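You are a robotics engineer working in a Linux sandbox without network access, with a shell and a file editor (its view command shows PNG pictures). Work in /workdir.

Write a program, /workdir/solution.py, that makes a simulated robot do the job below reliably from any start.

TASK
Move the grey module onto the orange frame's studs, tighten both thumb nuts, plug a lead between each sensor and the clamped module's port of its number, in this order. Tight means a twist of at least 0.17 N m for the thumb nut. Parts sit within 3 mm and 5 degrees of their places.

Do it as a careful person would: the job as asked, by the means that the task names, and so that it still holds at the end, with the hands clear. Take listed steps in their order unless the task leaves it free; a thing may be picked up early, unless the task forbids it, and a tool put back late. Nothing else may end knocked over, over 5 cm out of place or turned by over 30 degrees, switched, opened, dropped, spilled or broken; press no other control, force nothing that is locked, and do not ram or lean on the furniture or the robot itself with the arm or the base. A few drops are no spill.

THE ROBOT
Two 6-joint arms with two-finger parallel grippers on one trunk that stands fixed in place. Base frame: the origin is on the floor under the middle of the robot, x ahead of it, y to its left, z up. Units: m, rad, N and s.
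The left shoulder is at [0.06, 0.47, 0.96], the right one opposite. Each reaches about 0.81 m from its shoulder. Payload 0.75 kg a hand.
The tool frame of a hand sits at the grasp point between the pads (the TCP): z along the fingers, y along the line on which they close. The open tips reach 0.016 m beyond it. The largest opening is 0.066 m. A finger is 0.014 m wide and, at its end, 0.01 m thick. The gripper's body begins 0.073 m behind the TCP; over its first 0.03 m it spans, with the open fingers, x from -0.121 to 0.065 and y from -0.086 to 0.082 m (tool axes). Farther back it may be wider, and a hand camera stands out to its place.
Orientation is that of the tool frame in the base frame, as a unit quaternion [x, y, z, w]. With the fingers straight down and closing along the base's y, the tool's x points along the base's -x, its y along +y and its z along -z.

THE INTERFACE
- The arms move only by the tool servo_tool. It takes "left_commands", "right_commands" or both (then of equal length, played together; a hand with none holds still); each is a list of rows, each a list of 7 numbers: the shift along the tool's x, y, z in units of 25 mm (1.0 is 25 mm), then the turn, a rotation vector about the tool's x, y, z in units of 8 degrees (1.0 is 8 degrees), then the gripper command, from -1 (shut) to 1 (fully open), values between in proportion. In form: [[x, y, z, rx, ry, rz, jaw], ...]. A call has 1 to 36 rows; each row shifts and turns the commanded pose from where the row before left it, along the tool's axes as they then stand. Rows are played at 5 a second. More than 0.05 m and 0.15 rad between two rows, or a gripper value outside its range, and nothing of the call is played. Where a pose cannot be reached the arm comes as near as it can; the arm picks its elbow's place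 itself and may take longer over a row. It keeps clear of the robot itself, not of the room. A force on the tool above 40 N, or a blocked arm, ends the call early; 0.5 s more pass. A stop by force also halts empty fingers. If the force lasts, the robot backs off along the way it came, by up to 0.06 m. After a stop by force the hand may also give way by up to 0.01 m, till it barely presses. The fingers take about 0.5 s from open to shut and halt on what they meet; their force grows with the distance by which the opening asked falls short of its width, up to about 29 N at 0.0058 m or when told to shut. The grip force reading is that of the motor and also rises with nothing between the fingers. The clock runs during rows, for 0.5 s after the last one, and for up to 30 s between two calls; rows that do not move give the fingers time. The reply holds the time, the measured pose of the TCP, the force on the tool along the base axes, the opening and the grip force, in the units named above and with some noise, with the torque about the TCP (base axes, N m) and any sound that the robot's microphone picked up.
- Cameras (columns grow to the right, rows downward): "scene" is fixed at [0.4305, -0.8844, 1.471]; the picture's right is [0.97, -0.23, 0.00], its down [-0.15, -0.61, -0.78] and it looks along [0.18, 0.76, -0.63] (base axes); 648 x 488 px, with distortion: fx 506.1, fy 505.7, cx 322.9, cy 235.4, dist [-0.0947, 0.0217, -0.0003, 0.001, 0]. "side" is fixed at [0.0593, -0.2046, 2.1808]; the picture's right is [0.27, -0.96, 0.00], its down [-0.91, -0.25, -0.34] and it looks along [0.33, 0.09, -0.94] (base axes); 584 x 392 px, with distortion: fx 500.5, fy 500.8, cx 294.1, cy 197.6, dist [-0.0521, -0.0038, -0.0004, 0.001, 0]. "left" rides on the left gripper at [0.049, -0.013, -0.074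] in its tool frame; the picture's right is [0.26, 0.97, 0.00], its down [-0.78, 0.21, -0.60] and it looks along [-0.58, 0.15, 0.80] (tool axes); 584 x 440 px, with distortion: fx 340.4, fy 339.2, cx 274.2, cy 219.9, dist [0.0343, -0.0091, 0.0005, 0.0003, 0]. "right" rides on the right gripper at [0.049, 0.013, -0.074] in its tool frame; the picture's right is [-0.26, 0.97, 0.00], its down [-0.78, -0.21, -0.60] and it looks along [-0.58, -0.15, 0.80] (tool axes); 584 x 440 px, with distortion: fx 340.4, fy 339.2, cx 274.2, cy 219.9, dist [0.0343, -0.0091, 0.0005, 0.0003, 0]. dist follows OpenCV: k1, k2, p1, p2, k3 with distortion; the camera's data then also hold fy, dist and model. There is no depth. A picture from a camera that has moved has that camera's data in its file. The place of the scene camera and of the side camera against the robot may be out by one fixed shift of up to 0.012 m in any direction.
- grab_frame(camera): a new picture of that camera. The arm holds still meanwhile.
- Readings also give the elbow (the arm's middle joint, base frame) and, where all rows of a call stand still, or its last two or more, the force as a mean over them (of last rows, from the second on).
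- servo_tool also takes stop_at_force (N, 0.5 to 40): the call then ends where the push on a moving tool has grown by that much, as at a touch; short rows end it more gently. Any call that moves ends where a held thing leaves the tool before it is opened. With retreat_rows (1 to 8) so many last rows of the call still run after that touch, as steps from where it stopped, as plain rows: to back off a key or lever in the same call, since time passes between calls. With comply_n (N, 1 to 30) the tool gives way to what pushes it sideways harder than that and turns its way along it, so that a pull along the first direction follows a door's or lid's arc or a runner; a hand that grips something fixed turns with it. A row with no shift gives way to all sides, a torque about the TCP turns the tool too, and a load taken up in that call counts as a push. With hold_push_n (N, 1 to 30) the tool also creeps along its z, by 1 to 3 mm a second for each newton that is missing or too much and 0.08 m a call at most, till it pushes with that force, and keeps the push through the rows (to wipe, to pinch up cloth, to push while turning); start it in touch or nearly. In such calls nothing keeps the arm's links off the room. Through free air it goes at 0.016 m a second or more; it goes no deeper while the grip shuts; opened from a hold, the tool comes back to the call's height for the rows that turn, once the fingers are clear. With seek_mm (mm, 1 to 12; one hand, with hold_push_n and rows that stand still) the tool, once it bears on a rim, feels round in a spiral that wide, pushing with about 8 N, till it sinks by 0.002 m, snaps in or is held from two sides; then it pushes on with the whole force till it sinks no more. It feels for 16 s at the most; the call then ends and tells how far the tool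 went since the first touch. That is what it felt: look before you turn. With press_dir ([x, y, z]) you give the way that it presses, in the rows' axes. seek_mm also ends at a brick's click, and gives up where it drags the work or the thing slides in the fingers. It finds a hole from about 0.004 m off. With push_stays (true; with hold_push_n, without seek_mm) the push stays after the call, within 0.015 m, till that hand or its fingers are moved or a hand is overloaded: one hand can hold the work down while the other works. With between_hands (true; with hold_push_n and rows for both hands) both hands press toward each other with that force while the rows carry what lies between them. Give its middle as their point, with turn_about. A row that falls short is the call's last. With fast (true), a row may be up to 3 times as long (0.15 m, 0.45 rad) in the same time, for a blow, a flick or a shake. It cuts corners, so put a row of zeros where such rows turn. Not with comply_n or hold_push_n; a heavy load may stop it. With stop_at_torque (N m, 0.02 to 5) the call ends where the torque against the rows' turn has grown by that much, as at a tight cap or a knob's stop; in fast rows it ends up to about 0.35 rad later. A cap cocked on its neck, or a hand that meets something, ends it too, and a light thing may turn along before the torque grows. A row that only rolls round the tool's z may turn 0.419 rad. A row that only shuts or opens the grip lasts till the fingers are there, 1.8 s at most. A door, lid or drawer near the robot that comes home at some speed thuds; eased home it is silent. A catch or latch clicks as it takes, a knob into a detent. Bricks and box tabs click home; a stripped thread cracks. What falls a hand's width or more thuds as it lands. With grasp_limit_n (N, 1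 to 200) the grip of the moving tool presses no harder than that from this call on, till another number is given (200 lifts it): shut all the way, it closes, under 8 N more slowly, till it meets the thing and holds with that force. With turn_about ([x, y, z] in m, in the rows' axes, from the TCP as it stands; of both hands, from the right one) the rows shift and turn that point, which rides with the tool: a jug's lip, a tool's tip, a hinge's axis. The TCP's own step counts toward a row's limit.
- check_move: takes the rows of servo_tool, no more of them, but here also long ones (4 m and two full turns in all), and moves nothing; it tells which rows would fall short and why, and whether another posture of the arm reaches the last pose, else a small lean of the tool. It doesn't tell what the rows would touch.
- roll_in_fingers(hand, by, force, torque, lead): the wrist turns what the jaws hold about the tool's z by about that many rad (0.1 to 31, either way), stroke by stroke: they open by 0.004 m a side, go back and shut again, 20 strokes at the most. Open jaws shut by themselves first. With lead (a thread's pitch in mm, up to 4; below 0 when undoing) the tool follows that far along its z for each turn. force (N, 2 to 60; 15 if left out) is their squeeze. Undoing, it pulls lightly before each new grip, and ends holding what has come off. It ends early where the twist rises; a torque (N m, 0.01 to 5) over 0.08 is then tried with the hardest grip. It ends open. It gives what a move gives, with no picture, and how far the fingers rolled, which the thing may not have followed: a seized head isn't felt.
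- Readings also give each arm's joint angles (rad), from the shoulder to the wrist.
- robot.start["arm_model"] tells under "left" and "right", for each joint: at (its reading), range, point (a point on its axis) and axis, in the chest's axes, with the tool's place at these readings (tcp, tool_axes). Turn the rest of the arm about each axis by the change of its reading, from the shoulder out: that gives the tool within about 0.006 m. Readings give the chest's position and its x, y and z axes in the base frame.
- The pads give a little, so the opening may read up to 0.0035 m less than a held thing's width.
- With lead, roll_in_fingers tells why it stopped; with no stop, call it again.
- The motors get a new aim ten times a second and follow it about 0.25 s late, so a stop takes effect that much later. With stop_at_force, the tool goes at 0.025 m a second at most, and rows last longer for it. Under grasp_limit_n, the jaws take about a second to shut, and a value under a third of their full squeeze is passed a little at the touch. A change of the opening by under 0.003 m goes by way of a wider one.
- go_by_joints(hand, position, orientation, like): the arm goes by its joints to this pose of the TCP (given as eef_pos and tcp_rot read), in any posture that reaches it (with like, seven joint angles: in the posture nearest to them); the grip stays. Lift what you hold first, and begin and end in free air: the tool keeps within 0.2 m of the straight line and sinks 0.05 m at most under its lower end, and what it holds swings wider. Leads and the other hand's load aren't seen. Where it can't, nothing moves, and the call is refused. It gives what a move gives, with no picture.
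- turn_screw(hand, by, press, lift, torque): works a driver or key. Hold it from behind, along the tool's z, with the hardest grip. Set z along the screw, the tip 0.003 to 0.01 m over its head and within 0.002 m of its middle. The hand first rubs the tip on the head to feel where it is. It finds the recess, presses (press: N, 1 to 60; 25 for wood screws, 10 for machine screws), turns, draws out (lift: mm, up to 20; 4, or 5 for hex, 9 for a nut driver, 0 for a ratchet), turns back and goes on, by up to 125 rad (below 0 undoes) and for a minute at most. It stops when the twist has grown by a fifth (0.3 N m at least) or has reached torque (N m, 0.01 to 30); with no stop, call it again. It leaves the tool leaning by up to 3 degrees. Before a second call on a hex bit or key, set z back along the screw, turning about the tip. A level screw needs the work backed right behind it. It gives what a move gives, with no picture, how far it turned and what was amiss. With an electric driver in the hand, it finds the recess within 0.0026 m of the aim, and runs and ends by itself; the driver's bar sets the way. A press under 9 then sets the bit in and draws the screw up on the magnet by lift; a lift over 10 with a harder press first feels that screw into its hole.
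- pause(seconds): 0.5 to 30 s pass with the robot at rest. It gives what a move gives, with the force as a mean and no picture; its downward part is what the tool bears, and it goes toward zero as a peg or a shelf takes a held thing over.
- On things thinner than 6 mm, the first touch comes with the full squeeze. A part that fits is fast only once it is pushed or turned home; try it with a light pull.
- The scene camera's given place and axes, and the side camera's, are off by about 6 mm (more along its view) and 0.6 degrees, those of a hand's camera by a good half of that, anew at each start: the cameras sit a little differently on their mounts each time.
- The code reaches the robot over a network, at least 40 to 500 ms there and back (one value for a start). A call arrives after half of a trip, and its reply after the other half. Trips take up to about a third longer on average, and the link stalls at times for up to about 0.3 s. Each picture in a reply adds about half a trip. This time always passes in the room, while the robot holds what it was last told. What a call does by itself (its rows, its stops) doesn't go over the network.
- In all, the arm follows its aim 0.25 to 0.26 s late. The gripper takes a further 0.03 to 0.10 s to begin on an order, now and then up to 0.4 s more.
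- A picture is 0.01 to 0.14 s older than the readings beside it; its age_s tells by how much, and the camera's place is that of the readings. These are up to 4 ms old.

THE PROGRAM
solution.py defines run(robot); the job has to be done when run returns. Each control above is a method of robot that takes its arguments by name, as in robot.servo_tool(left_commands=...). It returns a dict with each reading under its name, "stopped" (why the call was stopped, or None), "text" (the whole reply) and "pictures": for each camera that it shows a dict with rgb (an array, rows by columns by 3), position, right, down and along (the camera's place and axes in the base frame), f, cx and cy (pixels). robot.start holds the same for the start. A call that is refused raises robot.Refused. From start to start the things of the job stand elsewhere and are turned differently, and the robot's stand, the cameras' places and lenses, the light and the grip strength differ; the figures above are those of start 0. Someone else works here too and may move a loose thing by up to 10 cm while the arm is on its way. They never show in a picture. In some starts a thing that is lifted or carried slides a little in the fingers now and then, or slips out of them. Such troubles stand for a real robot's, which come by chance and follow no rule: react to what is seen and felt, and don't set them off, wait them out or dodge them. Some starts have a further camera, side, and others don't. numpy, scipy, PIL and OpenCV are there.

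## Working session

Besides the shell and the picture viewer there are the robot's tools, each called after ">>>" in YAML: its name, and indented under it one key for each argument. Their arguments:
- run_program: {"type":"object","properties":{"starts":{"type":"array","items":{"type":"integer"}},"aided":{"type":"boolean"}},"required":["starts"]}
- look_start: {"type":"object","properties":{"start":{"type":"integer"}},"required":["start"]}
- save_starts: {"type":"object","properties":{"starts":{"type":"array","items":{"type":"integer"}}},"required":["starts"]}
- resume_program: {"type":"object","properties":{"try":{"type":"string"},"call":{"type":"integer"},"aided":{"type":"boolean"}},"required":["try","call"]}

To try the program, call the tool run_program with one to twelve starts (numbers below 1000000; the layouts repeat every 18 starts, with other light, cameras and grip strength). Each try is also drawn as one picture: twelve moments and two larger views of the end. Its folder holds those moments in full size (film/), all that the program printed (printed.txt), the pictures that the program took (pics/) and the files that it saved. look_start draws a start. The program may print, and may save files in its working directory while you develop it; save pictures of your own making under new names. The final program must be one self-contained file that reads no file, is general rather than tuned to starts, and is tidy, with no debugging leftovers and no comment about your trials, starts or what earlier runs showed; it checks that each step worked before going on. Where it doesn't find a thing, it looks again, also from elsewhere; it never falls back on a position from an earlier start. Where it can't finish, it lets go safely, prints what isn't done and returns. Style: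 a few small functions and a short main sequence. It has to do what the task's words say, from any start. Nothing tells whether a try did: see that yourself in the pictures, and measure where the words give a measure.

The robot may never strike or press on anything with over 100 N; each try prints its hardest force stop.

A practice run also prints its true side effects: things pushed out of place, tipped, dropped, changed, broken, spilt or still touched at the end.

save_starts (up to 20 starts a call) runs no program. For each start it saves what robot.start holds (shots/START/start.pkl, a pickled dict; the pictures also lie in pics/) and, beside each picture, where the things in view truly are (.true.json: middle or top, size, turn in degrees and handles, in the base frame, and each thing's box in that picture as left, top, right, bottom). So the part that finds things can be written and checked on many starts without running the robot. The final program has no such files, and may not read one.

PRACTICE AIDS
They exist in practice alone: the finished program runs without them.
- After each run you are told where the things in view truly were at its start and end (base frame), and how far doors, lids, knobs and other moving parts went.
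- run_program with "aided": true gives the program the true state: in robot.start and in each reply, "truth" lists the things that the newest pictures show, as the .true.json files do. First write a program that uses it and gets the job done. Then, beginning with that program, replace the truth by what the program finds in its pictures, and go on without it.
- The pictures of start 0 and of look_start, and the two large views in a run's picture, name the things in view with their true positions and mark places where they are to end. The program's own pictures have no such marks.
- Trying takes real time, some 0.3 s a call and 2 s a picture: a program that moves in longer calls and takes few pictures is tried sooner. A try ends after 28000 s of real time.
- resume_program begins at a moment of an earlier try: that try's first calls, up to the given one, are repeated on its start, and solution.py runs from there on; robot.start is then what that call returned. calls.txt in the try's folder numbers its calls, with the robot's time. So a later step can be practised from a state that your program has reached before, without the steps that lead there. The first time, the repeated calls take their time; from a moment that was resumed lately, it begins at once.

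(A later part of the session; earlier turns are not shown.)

```bash
cd /workdir && cat src/64_nuts.py && cat src/55_find.py
```

```text
# ---------------------------------------------------------------- the thumb nuts

NUT_BALLS, NUT_OPENING, THREAD, PITCH, TWIST = np.array([[0, 0, .013, .012]]), .04, .006, .001, .17
NUT_BOX, NUT_TILTS = ((-.011, -.011, 0), (.011, .011, NUT_HEIGHT)), np.array([0, 10, 20, 25, 30, 35, 40, 45]) * DEG


def nut_grip(azimuth, tilt):
    """Pose of a tool that holds a nut, from the nut's foot."""
    R = leaning(azimuth, tilt)
    return pose(R, .015 * Z - R @ [.0027, 0, .009])


def azimuth_of(T):
    return heading(np.cross(T[:3, 1], Z))


def facing(grip, azimuth):
    """A grip on a round part, turned about the part's axis to this azimuth."""
    return flat(0, 0, 0, azimuth - azimuth_of(grip)) @ grip


def place_nuts(job, nuts):
    """Notes the poses of the loose nuts."""
    job.nuts = nuts
    job.room.clear('nut')
    for k, nut in enumerate(nuts):
        job.room.put(('nut', k), nut, *NUT_BOX)
        job.room.open_up(head(nut))


def arcs(arm, foot, tilt, lifts, margin=2 * MM):
    """Runs of azimuths, clockwise, at which the open hand can stand round a nut."""
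    azimuths = heading(foot - arm.shoulder) + np.arange(170, -171, -5) * DEG
    qs = np.array([arm.joints_for(shifted([nut_grip(a, tilt) for a in azimuths], foot + lift * Z)) for lift in lifts])
    good = (arm.slack(qs).min(0) > .04) & (qs[..., 2].min(0) > .7)
    good &= np.min([arm.clearance(q, NUT_OPENING, True) for q in qs], 0) > margin
    good[1:] &= np.abs(np.diff(qs, axis=1)).max((0, 2)) < .3
    return [np.array([a for a, _ in run]) for ok, run in itertools.groupby(zip(azimuths, good), lambda x: x[1]) if ok]


def stroke(arm, foot, tilt):
    """Azimuths of the longest stroke that turns a nut with this tilt."""
    return max(arcs(arm, foot, tilt, (0, .012)), key=len, default=[])


def stud_foot(job, arm):
    """Where a tight nut stands on the stud of this arm's side."""
    return apply(job.room.frame, STUDS[job.arms.index(arm)] * [1, 1, 0] + (SEAT[2, 3] + FLANGE[2]) * Z)


def loose_nuts(job, view, point, half):
    """Poses of the nuts that a view shows on the table or the plate near a point, but not on a stud."""
    room, eye, found = job.room, view.T[:3, 3], []
    taken = [stud_foot(job, arm) + (NUT_HEAD + THREAD / 2) * Z for arm in job.arms]

    def is_new(p):
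        return all(between(p - eye, q - eye) * norm(q - eye) > .011 for q in taken)

    for z in (room.table, room.frame[2, 3] + .002):
        found += [resting_nut(view, p, z) for p in brass_spots(view, z, point, half)
                  if is_new(p) and -.002 < room.solid(p, skip='nut') < .021 and room.distance(p + .006 * Z) > -.05]
    nuts = []
    for merit, nut in sorted(found, key=lambda nut: -nut[0]):
        say('  nut?', round(merit, 2), head(nut) * 1000, 'tilt', round(between(nut[:3, 2], Z) / DEG), is_new(head(nut)), nut_truth(head(nut)))  #DEV
        if merit > .4 and is_new(head(nut)):
            nuts.append(nut)
            taken.append(head(nut))
    return nuts


def locate_nut(job, taker):
    """Finds a loose nut, and puts it first among them."""
    for attempt, point in enumerate([*job.room.take_falls(), *map(head, job.nuts), *search_places(job)]):
        found = loose_nuts(job, overview(job, taker, point, .3, attempt), point, .25)
        for p in sorted(map(head, found), key=lambda p: norm(p - taker.shoulder)):
            close = loose_nuts(job, overview(job, taker, p, .17, attempt, 42 * DEG), p, .1)
            if any(norm(p - head(nut)) < .015 for nut in close):
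                close.sort(key=lambda nut: norm(p - head(nut)))
                for nut in found + job.nuts:
                    close += [nut] * all(norm(head(nut) - head(other)) > .02 for other in close)
                return place_nuts(job, close)
        place_nuts(job, [nut for nut in job.nuts if norm(head(nut) - point) > .01])
    raise Trouble('no loose nut is to be seen')


def nut_in(view, guess, covariance):
    """Fit of a nut near a guessed pose."""
    steps = [0 * Z] + [.005 * s * axis for axis in np.eye(3) for s in (1, -1)]
    fits = [Fit([view], nut_edges, guess, covariance, (12, 8, 6, 4), shifted(guess, step)) for step in steps]
    return max(fits, key=lambda fit: fit.support)


def held_nut(arm, grip):
    """The grip on a nut as the hand's own camera shows it."""
    guess = arm.pose @ inv(grip)
    fit = nut_in(look(arm), guess, carried(spread([.003, .0015, .003], [.01, .06, .01]), arm.pose, guess[:3, 3]))
    say('held nut', mmdeg(gap(inv(arm.pose) @ fit.T, inv(grip))), int(fit.support), round(fit.share, 2), arm.width)  #DEV
    return inv(fit.T) @ arm.pose if fit.share > .4 else grip


def nut_approach(job, arm, tilts):
    """A pose to take the first of the loose nuts with, if it stands, at one of these tilts (the best first); or None."""
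    nuts, foot = job.nuts, job.nuts[0][:3, 3]
    place_nuts(job, nuts[1:])
    choices = [(min(len(run), 6) - k, shifted(nut_grip(run[len(run) // 2], tilt), foot))
               for k, tilt in enumerate(tilts) for run in arcs(arm, foot, tilt, (0, .02, .045), 3.5 * MM)]
    place_nuts(job, nuts)
    return max(choices, key=lambda choice: choice[0])[1] if choices and nuts[0][2, 2] > .9 else None


def pick_nut(job, arm, T):
    """Takes up the first of the loose nuts at a pose of the tool."""
    nut = job.nuts[0]
    park(arm.other)
    arm.grip(NUT_OPENING)
    arm.move(shifted(T, .045 * Z))
    arm.settle(shifted(T, .03 * Z), within=2 * MM, tries=3)
    fit = nut_in(look(arm), nut, spread([.003, .003, .002], [.01, .01, .05]))
    say('nut seen', (head(fit.T) - head(nut)) * 1000, int(fit.support), round(fit.share, 2), 'tilt', round(between(T[:3, 2], -Z) / DEG))  #DEV
    if fit.share < .55:
        raise Trouble('the nut is no longer where it was')
    step = head(fit.T) - head(nut)
    arm.slide(shifted(T, step))
    if arm.settle(shifted(T, step), within=1.5 * MM, tries=5) < 4 * MM:
        arm.grip(0., grasp_limit_n=200)
    if not NUT_HEIGHT - .003 < arm.width < 2 * NUT_RADIUS + .005:
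        raise Trouble('the %s hand missed the nut' % arm.hand)
    place_nuts(job, job.nuts[1:])
    arm.carry(NUT_BALLS, inv(shifted(nut, step)) @ arm.pose)
    arm.slide(shifted(arm.pose, .03 * Z))


def nut_hold(nut, turn, tilt, roll):
    """Pose of a tool that holds a resting nut by its head; with no turn the fingers lean toward the neck."""
    R = leaning(heading(-nut[:3, 2]) + turn * DEG, tilt * DEG, roll * DEG)
    return pose(R, head(nut) + max(.011 - rest_height(nut), 0) * Z - R @ [.0027, 0, .009])


def nut_rests(job, taker, nut):
    """Poses in which a nut may be set down, and how far each is from one that the taker can use.

    A toppled nut can be turned next if a hand can lean far enough toward its neck."""
    x, rests, costs = job.room.frame[0, 3], [], []
    spots = [((x - .14, 0), 0), ((x - .14, .07), .5), ((x - .05, .33), .2 if taker is job.left else 2), (head(nut)[:2], 3)]
    for (spot, cost), turn, tilt in itertools.product(spots, np.arange(0, 360, 15) * DEG, (0, 90, -90, 180)):
        R, spot = about(2, turn) @ about(0, tilt * DEG), np.r_[spot, job.room.table]
        if job.room.solid(spot + .02 * Z) > .019:
            rests.append(pose(R, spot + rest_height(R) * Z - NUT_HEAD * R[:, 2]))
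            costs.append(cost + {0: 0, 180: 10}.get(tilt, 4))
    onward = np.min([arm.descent_costs([nut_hold(rest, 0, *lean) for rest in rests], NUT_OPENING)
                     for arm in job.arms for lean in ((35, 180), (55, 0))], 0)
    rests = np.array(rests)
    return rests, costs + np.minimum(onward, 5) * (rests[:, 2, 2] < .5)


def nut_moves(arm, nut, rests, needs):
    """The ways (cost, arm, where to take it, where to let go) in which an arm can set a nut down anew."""
    leans = np.array(list(itertools.product(range(0, 360, 15), (0, 10, 20, 30, 35, 40, 50, 55, 60), (0, 180))))
    holds = np.array([nut_hold(nut, *lean) for lean in leans])
    skews = np.abs(holds[:, :3, 1] @ nut[:3, 2])
    costs = arm.descent_costs(holds, NUT_OPENING) + .6 * (leans[:, 1] * DEG) ** 2 + 2 * skews + 10 * (skews > .3)
    for T, cost in zip(holds[costs < costs.min() + 4], costs[costs < costs.min() + 4]):
        held = inv(T) @ nut
        ends = rests @ inv(pose(axes_along(held[:3, 2] * [1, 0, 1] + 1e-6 * X, Y), head(held)) @ pose(p=-NUT_HEAD * Z))
        tilts = np.arccos(np.clip(-ends[:, 2, 2], -1, 1))
        ends, total = ends[tilts < 1.06], (cost + needs + .6 * tilts ** 2)[tilts < 1.06]
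        total += arm.descent_costs(ends, NUT_OPENING) + .1 * np.abs(arm.joints_for(ends) - arm.joints_for(T)).sum(1)
        if total.min(initial=np.inf) < np.inf:
            yield total.min(), arm, T, ends[total.argmin()]


def move_nut(job, taker):
    """Sets the first of the loose nuts down anew: a step toward standing upright within the taker's reach."""
    nuts = job.nuts
    place_nuts(job, nuts[1:])
    rests = nut_rests(job, taker, nuts[0])
    moves = [move for arm in job.arms for move in nut_moves(arm, nuts[0], *rests)]
    place_nuts(job, nuts)
    if not moves:
        place_nuts(job, nuts[::-1])
        raise Trouble('no hand gets at the nut')
    cost, arm, start, end = min(moves, key=lambda move: move[0])
    say('move nut', arm.hand, round(cost, 2), 'tilts', [round(between(T[:3, 2], -Z) / DEG * np.sign(1e-9 - T[2, 0])) for T in (start, end)], end[:3, 3] * 1000)  #DEV
    pick_nut(job, arm, start)
    put_down(arm, end, NUT_OPENING)


def fetch_nut(job, arm, tilts):
    """Takes a nut upright into a hand."""
    for _ in range(6):
        locate_nut(job, arm)
        if (T := nut_approach(job, arm, tilts)) is not None:
            pick_nut(job, arm, T)
            return held_nut(arm, shifted(arm.pose, -(arm.pose @ inv(arm.hold))[:3, 3]))
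        move_nut(job, arm)
    raise Trouble('no nut comes to stand where the %s hand can take it' % arm.hand)


def swing(arm, grip, foot, to, push=None, **options):
    """Turns the hand round a nut to an azimuth; gives the angle turned clockwise, and why it was stopped."""
    ahead = heading(foot - arm.shoulder)
    start, to = ahead + wrap(np.array([azimuth_of(arm.pose), to]) - ahead)
    stops = [arm.joints_for(shifted(facing(grip, a), foot)) for a in np.linspace(start, to, 2 + int(abs(to - start) / .13))]
    reply = arm.follow(stops[1:], 1.6, None if push is None else (inv(grip)[:3, 3], -push * Z, 0 * Z), **options)
    if push is not None: say('   swing', round((start - ahead - wrap(azimuth_of(arm.pose) - ahead)) / DEG), (apply(arm.pose, inv(grip)[:3, 3]) - foot) * 1000, reply[arm.hand + '_wrist_torque'][2], arm.width, nut_truth(foot))  #DEV
    return start - ahead - wrap(azimuth_of(arm.pose) - ahead), reply['stopped']


def nut_height(view, foot):
    """How high a nut stands on its stud, or None if there is none."""
    fit = nut_in(view, pose(p=foot + THREAD / 2 * Z), spread([.0015, .0015, .003], .01))
    off = fit.T[:3, 3] - foot
    say('   on stud', off * 1000, int(fit.support), round(fit.share, 2), nut_truth(foot))  #DEV
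    return off[2] if nut_merit(view, fit.T, *brass_near(view, head(fit.T))) > .25 and norm(off[:2]) < .004 else None


def start_nut(job, arm, tilts):
    """Sets a loose nut on this arm's stud and gives it its first turn."""
    foot, grips = stud_foot(job, arm), [fetch_nut(job, arm, tilts)]
    run = stroke(arm, foot, between(grips[0][:3, 2], -Z))
    if len(run) < 4:
        raise Trouble('the nut sits askew in the %s hand' % arm.hand)

    def measure():
        swing(arm, grips[-1], foot + .02 * Z, run[0])
        grips.append(facing(held_nut(arm, grips[-1]), run[0]))
        return shifted(grips[-1], foot + THREAD / 2 * Z), inv(grips[-1])[:3, 3]

    def attempt(goal, point):
        if bear_down(arm, goal, point, (0, 2, 4)) > .006:
            return False
        job.turned[arm.hand] = swing(arm, grips[-1], apply(arm.pose, point), run[:19][-1], push=4)[0]
        return is_fast(arm, point)

    arm.move(shifted(facing(grips[0], run[0]), foot + .035 * Z), .6)
    feel_in(arm, measure, .007, attempt)
    let_go(arm, NUT_OPENING, .03)


def regrip_nut(arm, foot, grip, height):
    """Swings the open hand to a grip round the nut on a stud, and shuts it; gives the nut's height."""
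    arm.grip(NUT_OPENING)
    swing(arm, grip, foot + height * Z, azimuth_of(grip))
    seen = nut_height(look(arm), foot)
    if seen is None:
        raise Trouble('no nut stands on the %s stud' % arm.hand)
    height = np.clip((height + seen) / 2, 0, THREAD)
    if arm.settle(shifted(grip, foot + height * Z), inv(grip)[:3, 3], 2.5 * MM) > 6 * MM:
        raise Trouble('the %s hand does not get round the nut' % arm.hand)
    arm.grip(0., grasp_limit_n=200)
    return height


def tighten_nut(job, arm, tilt):
    """Turns a nut down stroke by stroke till the twist stops it, then on till the hardest grip slips."""
    foot = stud_foot(job, arm)
    run, height, tight = stroke(arm, foot, tilt), THREAD, False
    grip = nut_grip(run[0], tilt)
    arm.grip(NUT_OPENING)
    arm.move(shifted(grip, foot + .03 * Z))
    arm.slide(shifted(grip, foot + height * Z))
    while True:
        height = regrip_nut(arm, foot, grip, height)
        if tight:
            swing(arm, grip, foot + height * Z, run[0] - 40 * DEG, push=0)
            arm.grip(NUT_OPENING); nut_height(look(arm), foot)  #DEV
            return let_go(arm, NUT_OPENING)
        to_go = THREAD / PITCH * 2 * np.pi - job.turned[arm.hand]
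        if to_go < -6 * np.pi:
            raise Trouble('the %s nut does not get tight' % arm.hand)
        end = max(run[-1], run[0] - max(to_go + .5, 1.))
        turned, stopped = swing(arm, grip, foot + height * Z, end, 4 * (job.turned[arm.hand] == 0), stop_at_torque=TWIST)
        job.turned[arm.hand] += max(turned, .2)
        tight = 'torque' in str(stopped) and height < THREAD / 2 + MM


def fit_nut(job, arm):
    foot = stud_foot(job, arm)
    lengths = {tilt: len(stroke(arm, foot, tilt)) for tilt in NUT_TILTS}
    tilts = sorted((tilt for tilt in NUT_TILTS if lengths[tilt] > 6), key=lengths.get, reverse=True)
    if not tilts:
        raise Trouble('the %s stud is out of reach' % arm.hand)
    if not job.setbacks or nut_height(overview(job, arm, foot, .17, 0), foot) is None:
        start_nut(job, arm, tilts)
    tighten_nut(job, arm, tilts[0])
    job.room.put(('stud', arm.hand), pose(p=foot), *NUT_BOX)


# ---------------------------------------------------------------- finding the loose things


def best_fit(views, model, guesses, covariance, reaches=(8, 5, 3, 2)):
    return max((Fit(views, model, T, covariance, reaches) for T in guesses), key=lambda fit: fit.support)


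def contrast(view, grid, size):
    """Brightness on a grid against that of the surroundings, and where it is seen."""
    grey, seen = view.sample(view.channels[..., 0], grid)
    sigma = size / norm(grid[1, 0] - grid[0, 0])
    weight = seen.astype(np.float32)
    around = cv2.GaussianBlur(grey * weight, (0, 0), sigma) / (cv2.GaussianBlur(weight, (0, 0), sigma) + 1e-4)
    return np.clip((grey - around) / (around + .1), -.6, .6), seen


def module_pattern(x, y):
    ports = [np.hypot(x - px, y - py) for px, py, _ in PORTS]
    label = inside(x + .01535, y, .008, .062) * 1.
    body = inside(x, y, *BODY[1][:2]) * .25 - inside(x, y, *np.add(BODY[1][:2], .012)) * .25
    pattern = label - .45 * inside(x + .01535, y, .018, .07) + body + sum(1. * (r < .008) - 3.5 * (r < .0043) for r in ports)
    return pattern + .3 * inside(x, y, *BODY[1][:2])


def find_module(view, z, centre, half):
    """Fit of the module standing at height z near the centre, or None."""
    grid = overhead(view, z + BODY[1][2], centre[:2], np.add(half, .08), .002)
    found = matches(*contrast(view, grid, .03), grid, module_pattern, .085, np.arange(0, 360, 5) * DEG, 6)
    level, loose = spread([.006, .006, .003], [.01, .01, .06]), spread(.008, .1)
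    fit = best_fit([view], module_edges, [shifted(T, -BODY[1][2] * Z) for _, T in found], level)
    guesses = [fit.T, fit.T @ flat(0, 0, 0, np.pi)]
    fit = best_fit([view], module_edges, guesses, level)
    if fit.share < .65:
        top = pose(p=BODY[1][2] * Z)
        guesses = [T @ top @ pose(about(axis, a)) @ inv(top) for T in guesses for axis in (0, 1) for a in (-.12, .12)]
        fit = best_fit([view], module_edges, guesses + [fit.T], loose, (10, 8, 5, 3, 2))
    return fit if fit.support > 90 and fit.share > .52 else None


def yellow(view, vivid=.45, bright=.2):
    hue, saturation, value = np.moveaxis(cv2.cvtColor(view.rgb.astype(np.float32), cv2.COLOR_RGB2HSV), 2, 0)
    return ((hue > 31) & (hue < 70) & (saturation > vivid) & (value > bright * view.white)).astype(np.float32)


def nut_pattern(x, y):
    r = np.hypot(x, y)
    return 3. * (r < .0105) - (r > .015) * (r < .023)


def head(nut):
    return apply(nut, NUT_HEAD * Z)


def rest_height(nut):
    """How high over its support the head of a nut is, which rests on one of its rims."""
    rims = ((0, NECK_RADIUS), (NUT_NECK, NUT_RADIUS), (NUT_HEIGHT, NUT_RADIUS))
    return max((NUT_HEAD - z) * nut[2, 2] + radius * norm(nut[:2, 2]) for z, radius in rims)


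def nut_shadow(view, nut):
    """Mask of the pixels that a nut covers."""
    mask = np.zeros_like(view.free)
    for radius, ends in ((NECK_RADIUS, (0, NUT_NECK)), (NUT_RADIUS, (NUT_NECK, NUT_HEIGHT))):
        rims = np.vstack([circle(z * Z, radius, ANY, 0, 24)[:, :3] for z in ends])
        cv2.fillConvexPoly(mask, cv2.convexHull(np.int32(16 * view.project(apply(nut, rims)))), 1, shift=4)
    return mask > 0


def brass_near(view, point):
    """Masks of the brass in a view, and of the region round a point in which the lack of it tells something.

    Brass that mirrors the table looks dark and dull."""
    _, g, b = np.moveaxis(cv2.GaussianBlur(view.rgb.astype(np.float32), (0, 0), 1), 2, 0)
    brass, dark = yellow(view, .15, .12) > 0, (g < .6 * view.white) & (b < 1.08 * g)
    radius = .022 * view.focal[0] / norm(point - view.T[:3, 3])
    near = cv2.circle(np.zeros_like(view.free), np.int32(view.project(point)), int(radius), 1, -1) > 0
    return brass, near & (view.free > 0) & (brass | ((orange(view) == 0) & ~dark))


def nut_merit(view, nut, brass, near):
    """How well a nut explains the brass in a region: it covers it, its edges show, and its face is plain."""
    eye, covered = view.T[:3, 3], nut_shadow(view, nut)[near]
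    overlap = (covered & brass[near]).sum() / max((covered | brass[near]).sum(), 1)
    size = MM * view.focal[0] / norm(head(nut) - eye)
    shown = match_edges(view, inv(view.T) @ nut, nut_edges(apply(inv(nut), eye)), max(1.3 * size, 1.5))[3]
    face = view.sample(view.channels[..., 0], apply(nut, overhead(view, NUT_HEIGHT, (0, 0), .007, .001)))[0]
    rough = np.hypot(*np.gradient(face / (face.mean() + .1))).mean() * max(unit(eye - head(nut)) @ nut[:3, 2], 0)
    return overlap + .5 * shown.sum() / max(len(shown), 30) - 2 * rough - .5


def resting_nut(view, point, z):
    """(Merit, pose) of a nut seen toward a point, which stands, leans, lies or stands on its head at height z."""
    eye, found = view.T[:3, 3], []
    reaches = np.maximum(np.array([5, 3.5, 2.4]) * MM * view.focal[0] / norm(point - eye), 3)
    brass, near = brass_near(view, point)
    for tilt, step in ((0, 360), (180, 360), (55, 20), (90, 20)):
        for yaw in range(0, 360, step):
            T = pose(about(2, yaw * DEG) @ about(1, tilt * DEG))
            centre = eye + (point - eye) * (z + rest_height(T) - eye[2]) / (point[2] - eye[2])
            T = shifted(T, centre - apply(T, .0125 * Z))
            covariance = carried(spread([.003, .003, .0015], [.01, .01, .15]), pose(p=centre), T[:3, 3])
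            T = Fit([view], nut_edges, T, covariance, reaches).T
            found.append((nut_merit(view, T, brass, near) + .08 * (tilt == 0), T))
    global FOUND; FOUND = found  #DEV
    return max(found, key=lambda nut: nut[0])


def brass_spots(view, z, centre, half):
    """Points near the centre at which a view shows something like a nut that rests at height z."""
    grid = overhead(view, z + NUT_HEAD, centre[:2], half + .025, .0015)
    found = matches(*view.sample(2 * yellow(view, .15, .12) - 1, grid), grid, nut_pattern, .024, np.zeros(1), 4, .02)
    return [T[:3, 3] for score, T in found if score > .6]


def plug_pattern(x, y):
    """A plug seen from the side, from the end of its boot; the layers are brightness and yellowness."""
    body, ring, tip = inside(x - .019, y, .0105, .0055), inside(x - .0375, y, .0055, .0055), inside(x - .049, y, .004, .003)
    beside = inside(x - .019, np.abs(y) - .011, .011, .002) | inside(x - .052, np.abs(y) - .008, .005, .002)
    cable = inside(x + .007, y, .006, .0025)
    return np.dstack([.7 * beside + 1.4 * ring - body - tip, 1. * cable - .2 * inside(x - .011, y, .009, .004)])


def find_plugs(view, plane, half, yaws, covariance, count=10):
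    """Fits of the plugs whose axes lie in a plane (z = 0 of that pose) near its origin."""
    grid = overhead(view, 0, (0, 0), half, .0015)
    light, seen = contrast(view, apply(plane, grid), .015)
    features = np.dstack([np.clip(3 * light, -1, 1), view.sample(yellow(view), apply(plane, grid))[0]])
    fits = []
    for score, T in matches(features, seen, grid, plug_pattern, .06, yaws, count, .015):
        guess = plane @ T @ pose(about(1, -np.pi / 2), PLUG * X)
        pixel = norm(guess[:3, 3] - view.T[:3, 3]) / view.focal[0]
        if score > .1:
            fits.append(Fit([view], plug_edges, guess, covariance, np.maximum(np.array([6, 4, 2.5, 1.5]) * MM / pixel, (6, 4, 3, 3))))
    return [fit for fit in fits if fit.share > .58 and fit.support > 36]


def cable_end_pattern(x, y):
    return np.dstack([inside(x + .0065, y, .0065, .0019), inside(x - .0045, y, .0035, .003) | inside(x, np.abs(y) - .006, .003, .0015)]) * 1.


def edge_scores(view, E, poses, width=1.3 * MM):
    """A quick measure of how well some edges of a model show at each of these poses."""
    sides = [view.sample(view.channels, (E[:, :3] + s * width * E[:, 6:9]) @ poses[:, :3, :3].swapaxes(1, 2) + poses[:, None, :3, 3])
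             for s in (-1, 1)]
    fall, seen = sides[0][0] - sides[1][0], sides[0][1] & sides[1][1]
    step = np.where(E[:, 9] == ANY, norm(fall, axis=2), np.where(E[:, 9] == LIGHT, fall[..., 0], fall[..., 1]) * E[:, 10])
    return (np.where(seen, np.clip(step / .15, -1, 1), .5) * np.where(E[:, 9] == ANY, 1, 1.5)).mean(1)


def fit_plugs(view, guesses, covariance, count):
    """Fits from the likeliest guesses; these come in groups that show the same side to the camera."""
    eye, fits = view.T[:3, 3], []
    scores = [edge_scores(view, plug_edges(apply(inv(group[0]), eye))[::2], group) for group in guesses]
    for k in np.argsort([-score.max() for score in scores])[:count]:
        T = guesses[k][scores[k].argmax()]
        pixel = norm(T[:3, 3] - eye) / view.focal[0]
        fits.append(Fit([view], plug_edges, T, covariance, np.maximum(np.array([2.5, 2, 1.5, 1]) * MM / pixel, 3)))
    return fits


def cable_ends(view, near, half):
    """Poses, as far off as a point and near it, at which a cable ends that comes from above; x goes on its way."""
    grid, plane = overhead(view, 0, (0, 0), half + .015, .001), pose(axes_along(view.T[:3, 3] - near, -Z), near)
    cable, seen = view.sample(yellow(view), apply(plane, grid))
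    ends = matches(np.dstack([1.1 * cable, 1 - 2 * cable]), seen | True, grid, cable_end_pattern, .014, np.arange(-70, 71, 10) * DEG, 8, .009)
    return [plane @ T for score, T in sorted(ends, key=lambda end: .15 * norm(end[1][:3, 3]) / half - end[0]) if score > .65]


def find_free_plug(view, near, half):
    """Fit of a plug that hangs, perhaps askew, with the end of its boot near a point; or None."""
    eye, fits = view.T[:3, 3], []
    for end in cable_ends(view, near, half)[:3] + [pose(axes_along(eye - near, -Z), near)]:
        ray, way = unit(end[:3, 3] - eye), end[:3, 0]
        turns = np.array([pose(rot(ray * angle), step * way) for angle in np.arange(-39, 40, 3) * DEG for step in (-.0025, 0, .0025)])
        upright = axes_along(np.cross(ray, np.cross(ray, way)), ray)
        guesses = [pose(p=eye + ray * depth) @ turns @ pose(upright @ about(1, pitch)) @ pose(p=-PLUG * Z)
                   for depth in norm(near - eye) + np.linspace(-half, half, 7) * .8 for pitch in np.arange(-64, 65, 8) * DEG]
        fits += [fit for fit in fit_plugs(view, guesses, spread(.008, .2), 14) if fit.share > .6 and fit.support > 40]
        if any(fit.share > .78 for fit in fits):
            break
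    return max(fits, default=None, key=lambda fit: fit.support - 4 * (norm(apply(fit.T, PLUG * Z) - near) / half) ** 2 + 6 * fit.T[2, 2])


def digit_scores(view, frame):
    """How much each sensor's label looks like each of the numbers 1 to 4."""
    strokes = ([4, 9, 14, 4, 14, 34, 4, 34, 23, 34], [5, 10, 9, 4, 18, 4, 22, 10, 19, 18, 5, 32, 5, 34, 23, 34],
               [5, 9, 9, 4, 18, 4, 22, 10, 17, 18, 11, 18, 17, 18, 23, 25, 19, 33, 9, 34, 4, 28], [19, 35, 19, 4, 3, 27, 25, 27])
    digits = [cv2.GaussianBlur(cv2.polylines(np.ones((39, 28), np.float32), [np.reshape(s, (-1, 2))], False, 0, 4), (0, 0), 1.2)
              for s in strokes]
    grids = [apply(frame, overhead(view, 0, label[:2], (.011, .009), .0005)[::-1, ::-1]) for label in SENSOR_LABELS]
    return np.array([[cv2.matchTemplate(patch, digit, cv2.TM_CCOEFF_NORMED).max() * seen.all() for digit in digits]
                     for patch, seen in (view.sample(view.channels[..., 0], grid) for grid in grids)])
```

View /workdir/runs/034_start24/film.png

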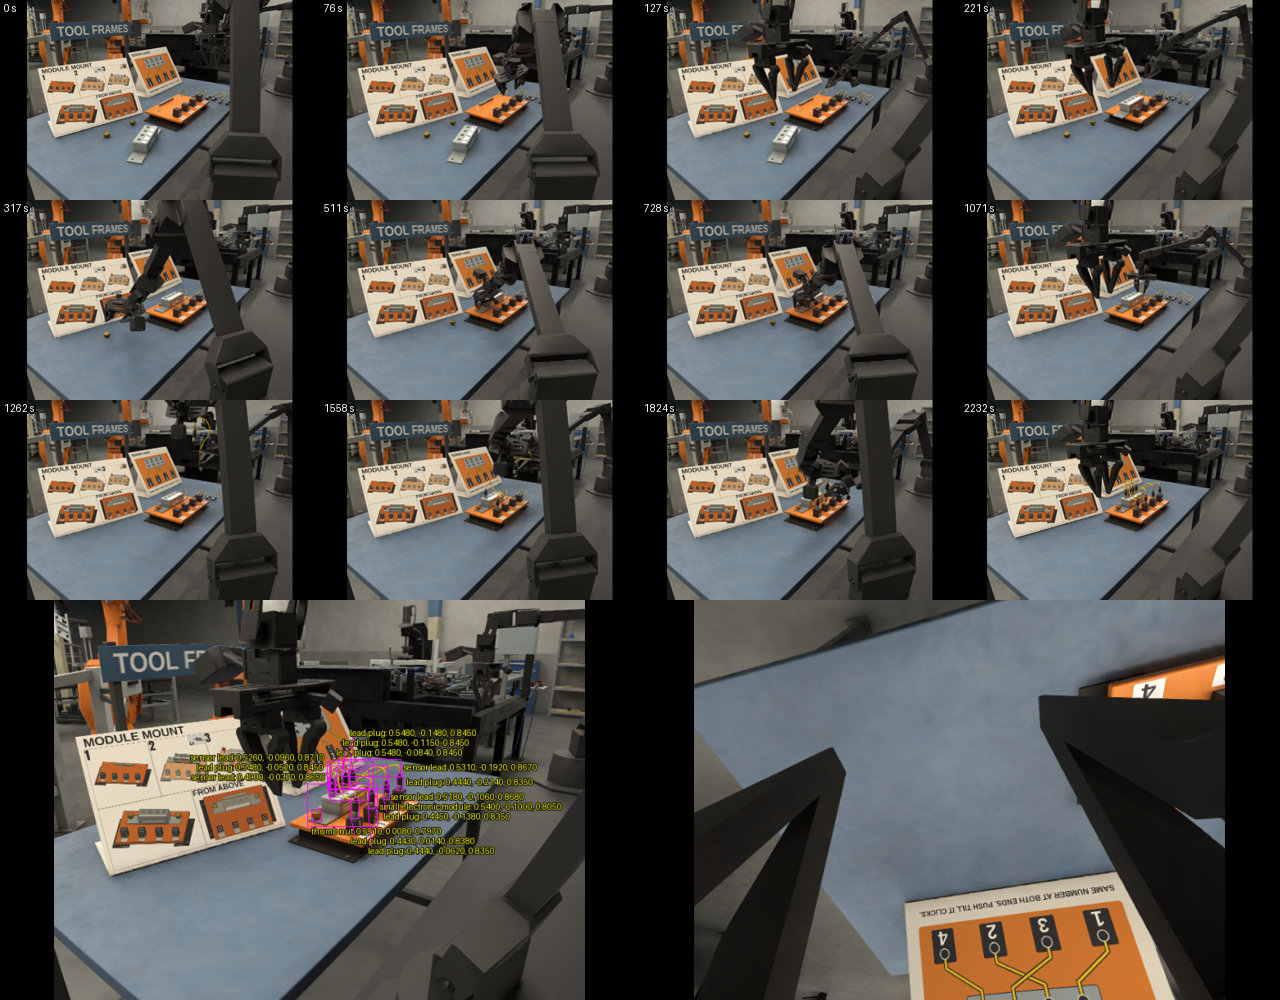

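```bash
cd /workdir && cat runs/034_start23/printed.txt; cat runs/034_start19/printed.txt; ls runs/034_start23/pics | head -200 | tr '\n' ' '; echo; tail -90 runs/034_start23/calls.txt | cut -c1-200
```

```text
At 578 s, in fit_nut: the nut is no longer where it was.
At 645 s, in fit_nut: no hand gets at the nut.
At 744 s, in fit_nut: no hand gets at the nut.
At 787 s, in fit_nut: no hand gets at the nut.
At 832 s, in fit_nut: no hand gets at the nut.
At 879 s, in fit_nut: no hand gets at the nut.
At 929 s, in fit_nut: no hand gets at the nut.
At 1049 s, in fit_nut: no hand gets at the nut.
Not finished: the right nut is not tight, and the steps after it are not done.
At 958 s, in fit_nut: the nut is no longer where it was.
At 995 s, in fit_nut: no hand gets at the nut.
At 1039 s, in fit_nut: no hand gets at the nut.
At 1080 s, in fit_nut: no hand gets at the nut.
At 1119 s, in fit_nut: no hand gets at the nut.
At 1155 s, in fit_nut: no hand gets at the nut.
At 1197 s, in fit_nut: no hand gets at the nut.
At 1235 s, in fit_nut: no hand gets at the nut.
Not finished: the right nut is not tight, and the steps after it are not done.
000_left.json 000_left.png 000_right.json 000_right.png 000_scene.json 000_scene.png 000_side.json 000_side.png 004_left.json 004_left.png 007_left.json 007_left.png 009_right.json 009_right.png 012_right.json 012_right.png 016_left.json 016_left.png 018_left.json 018_left.png 022_left.json 022_left.png 027_left.json 027_left.png 031_left.json 031_left.png 034_left.json 034_left.png 038_right.json 038_right.png 041_right.json 041_right.png 045_right.json 045_right.png 050_right.json 050_right.png 054_right.json 054_right.png 057_right.json 057_right.png 061_left.json 061_left.png 063_left.json 063_left.png 071_left.json 071_left.png 082_right.json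 082_right.png 083_right.json 083_right.png 098_right.json 098_right.png 100_right.json 100_right.png 104_left.json 104_left.png 107_left.json 107_left.png 109_left.json 109_left.png 116_left.json 116_left.png 121_left.json 121_left.png 127_left.json 127_left.png 144_left.json 144_left.png 152_left.json 152_left.png 160_left.json 160_left.png 168_left.json 168_left.png 176_left.json 176_left.png 186_left.json 186_left.png 194_left.json 194_left.png 200_left.json 200_left.png 209_left.json 209_left.png 211_left.json 211_left.png 218_left.json 218_left.png 224_right.json 224_right.png 228_left.json 228_left.png 231_right.json 231_right.png 236_left.json 236_left.png 243_right.json 243_right.png 246_left.json 246_left.png 249_right.json 249_right.png 253_left.json 253_left.png 256_right.json 256_right.png 259_left.json 259_left.png 261_left.json 261_left.png 268_right.json 268_right.png 271_left.json 271_left.png 273_left.json 273_left.png 280_right.json 280_right.png 283_left.json 283_left.png 285_left.json 285_left.png 292_right.json 292_right.png 296_left.json 296_left.png 298_left.json 298_left.png 305_right.json 305_right.png 308_left.json 308_left.png 311_left.json 311_left.png 318_right.json 318_right.png 321_left.json 321_left.png 324_right.json 324_right.png 329_left.json 329_left.png 333_right.json 333_right.png 336_left.json 336_left.png 339_left.json 339_left.png 341_left.json 341_left.png 
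212 709.3 s servo_tool
213 709.7 s grab_frame
214 717.2 s servo_tool
215 723.7 s servo_tool
216 724.0 s grab_frame
217 730.6 s servo_tool
218 736.1 s servo_tool
219 736.4 s grab_frame
220 744.3 s servo_tool
221 744.6 s grab_frame
222 748.4 s servo_tool
223 749.4 s servo_tool
224 751.9 s servo_tool
225 756.7 s servo_tool
226 763.3 s servo_tool
227 763.6 s grab_frame
228 770.4 s servo_tool
229 777.1 s servo_tool
230 777.5 s grab_frame
231 787.0 s servo_tool
232 787.3 s grab_frame
233 793.2 s servo_tool
234 794.2 s servo_tool
235 797.4 s servo_tool
236 802.7 s servo_tool
237 810.4 s servo_tool
238 810.7 s grab_frame
239 818.4 s servo_tool
240 824.9 s servo_tool
241 825.2 s grab_frame
242 832.1 s servo_tool
243 832.4 s grab_frame
244 837.5 s servo_tool
245 838.5 s servo_tool
246 840.9 s servo_tool
247 846.8 s servo_tool
248 855.1 s servo_tool
249 855.4 s grab_frame
250 863.9 s servo_tool
251 865.0 s servo_tool
252 870.5 s servo_tool
253 870.8 s grab_frame
254 878.8 s servo_tool
255 879.1 s grab_frame
256 884.0 s servo_tool
257 885.1 s servo_tool
258 887.5 s servo_tool
259 892.3 s servo_tool
260 899.8 s servo_tool
261 900.1 s grab_frame
262 907.8 s servo_tool
263 914.7 s servo_tool
264 915.0 s grab_frame
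265 926.7 s servo_tool
266 928.9 s servo_tool
267 929.3 s grab_frame
268 934.6 s servo_tool
269 935.7 s servo_tool
270 938.3 s servo_tool
271 945.5 s servo_tool
272 951.3 s servo_tool
273 951.6 s grab_frame
274 957.9 s servo_tool
275 964.8 s servo_tool
276 965.1 s grab_frame
277 975.5 s servo_tool
278 981.3 s servo_tool
279 981.5 s grab_frame
280 987.4 s servo_tool
281 995.7 s servo_tool
282 996.7 s servo_tool
283 997.1 s grab_frame
284 1008.5 s servo_tool
285 1009.8 s servo_tool
286 1016.2 s servo_tool
287 1016.5 s grab_frame
288 1023.2 s servo_tool
289 1030.3 s servo_tool
290 1030.6 s grab_frame
291 1041.4 s servo_tool
292 1041.7 s grab_frame
293 1048.7 s servo_tool
294 1049.1 s grab_frame
295 1056.3 s servo_tool
296 1057.3 s servo_tool
297 1060.5 s servo_tool
298 1061.5 s servo_tool
299 1062.6 s servo_tool
300 1065.3 s servo_tool
301 1070.3 s servo_tool
```

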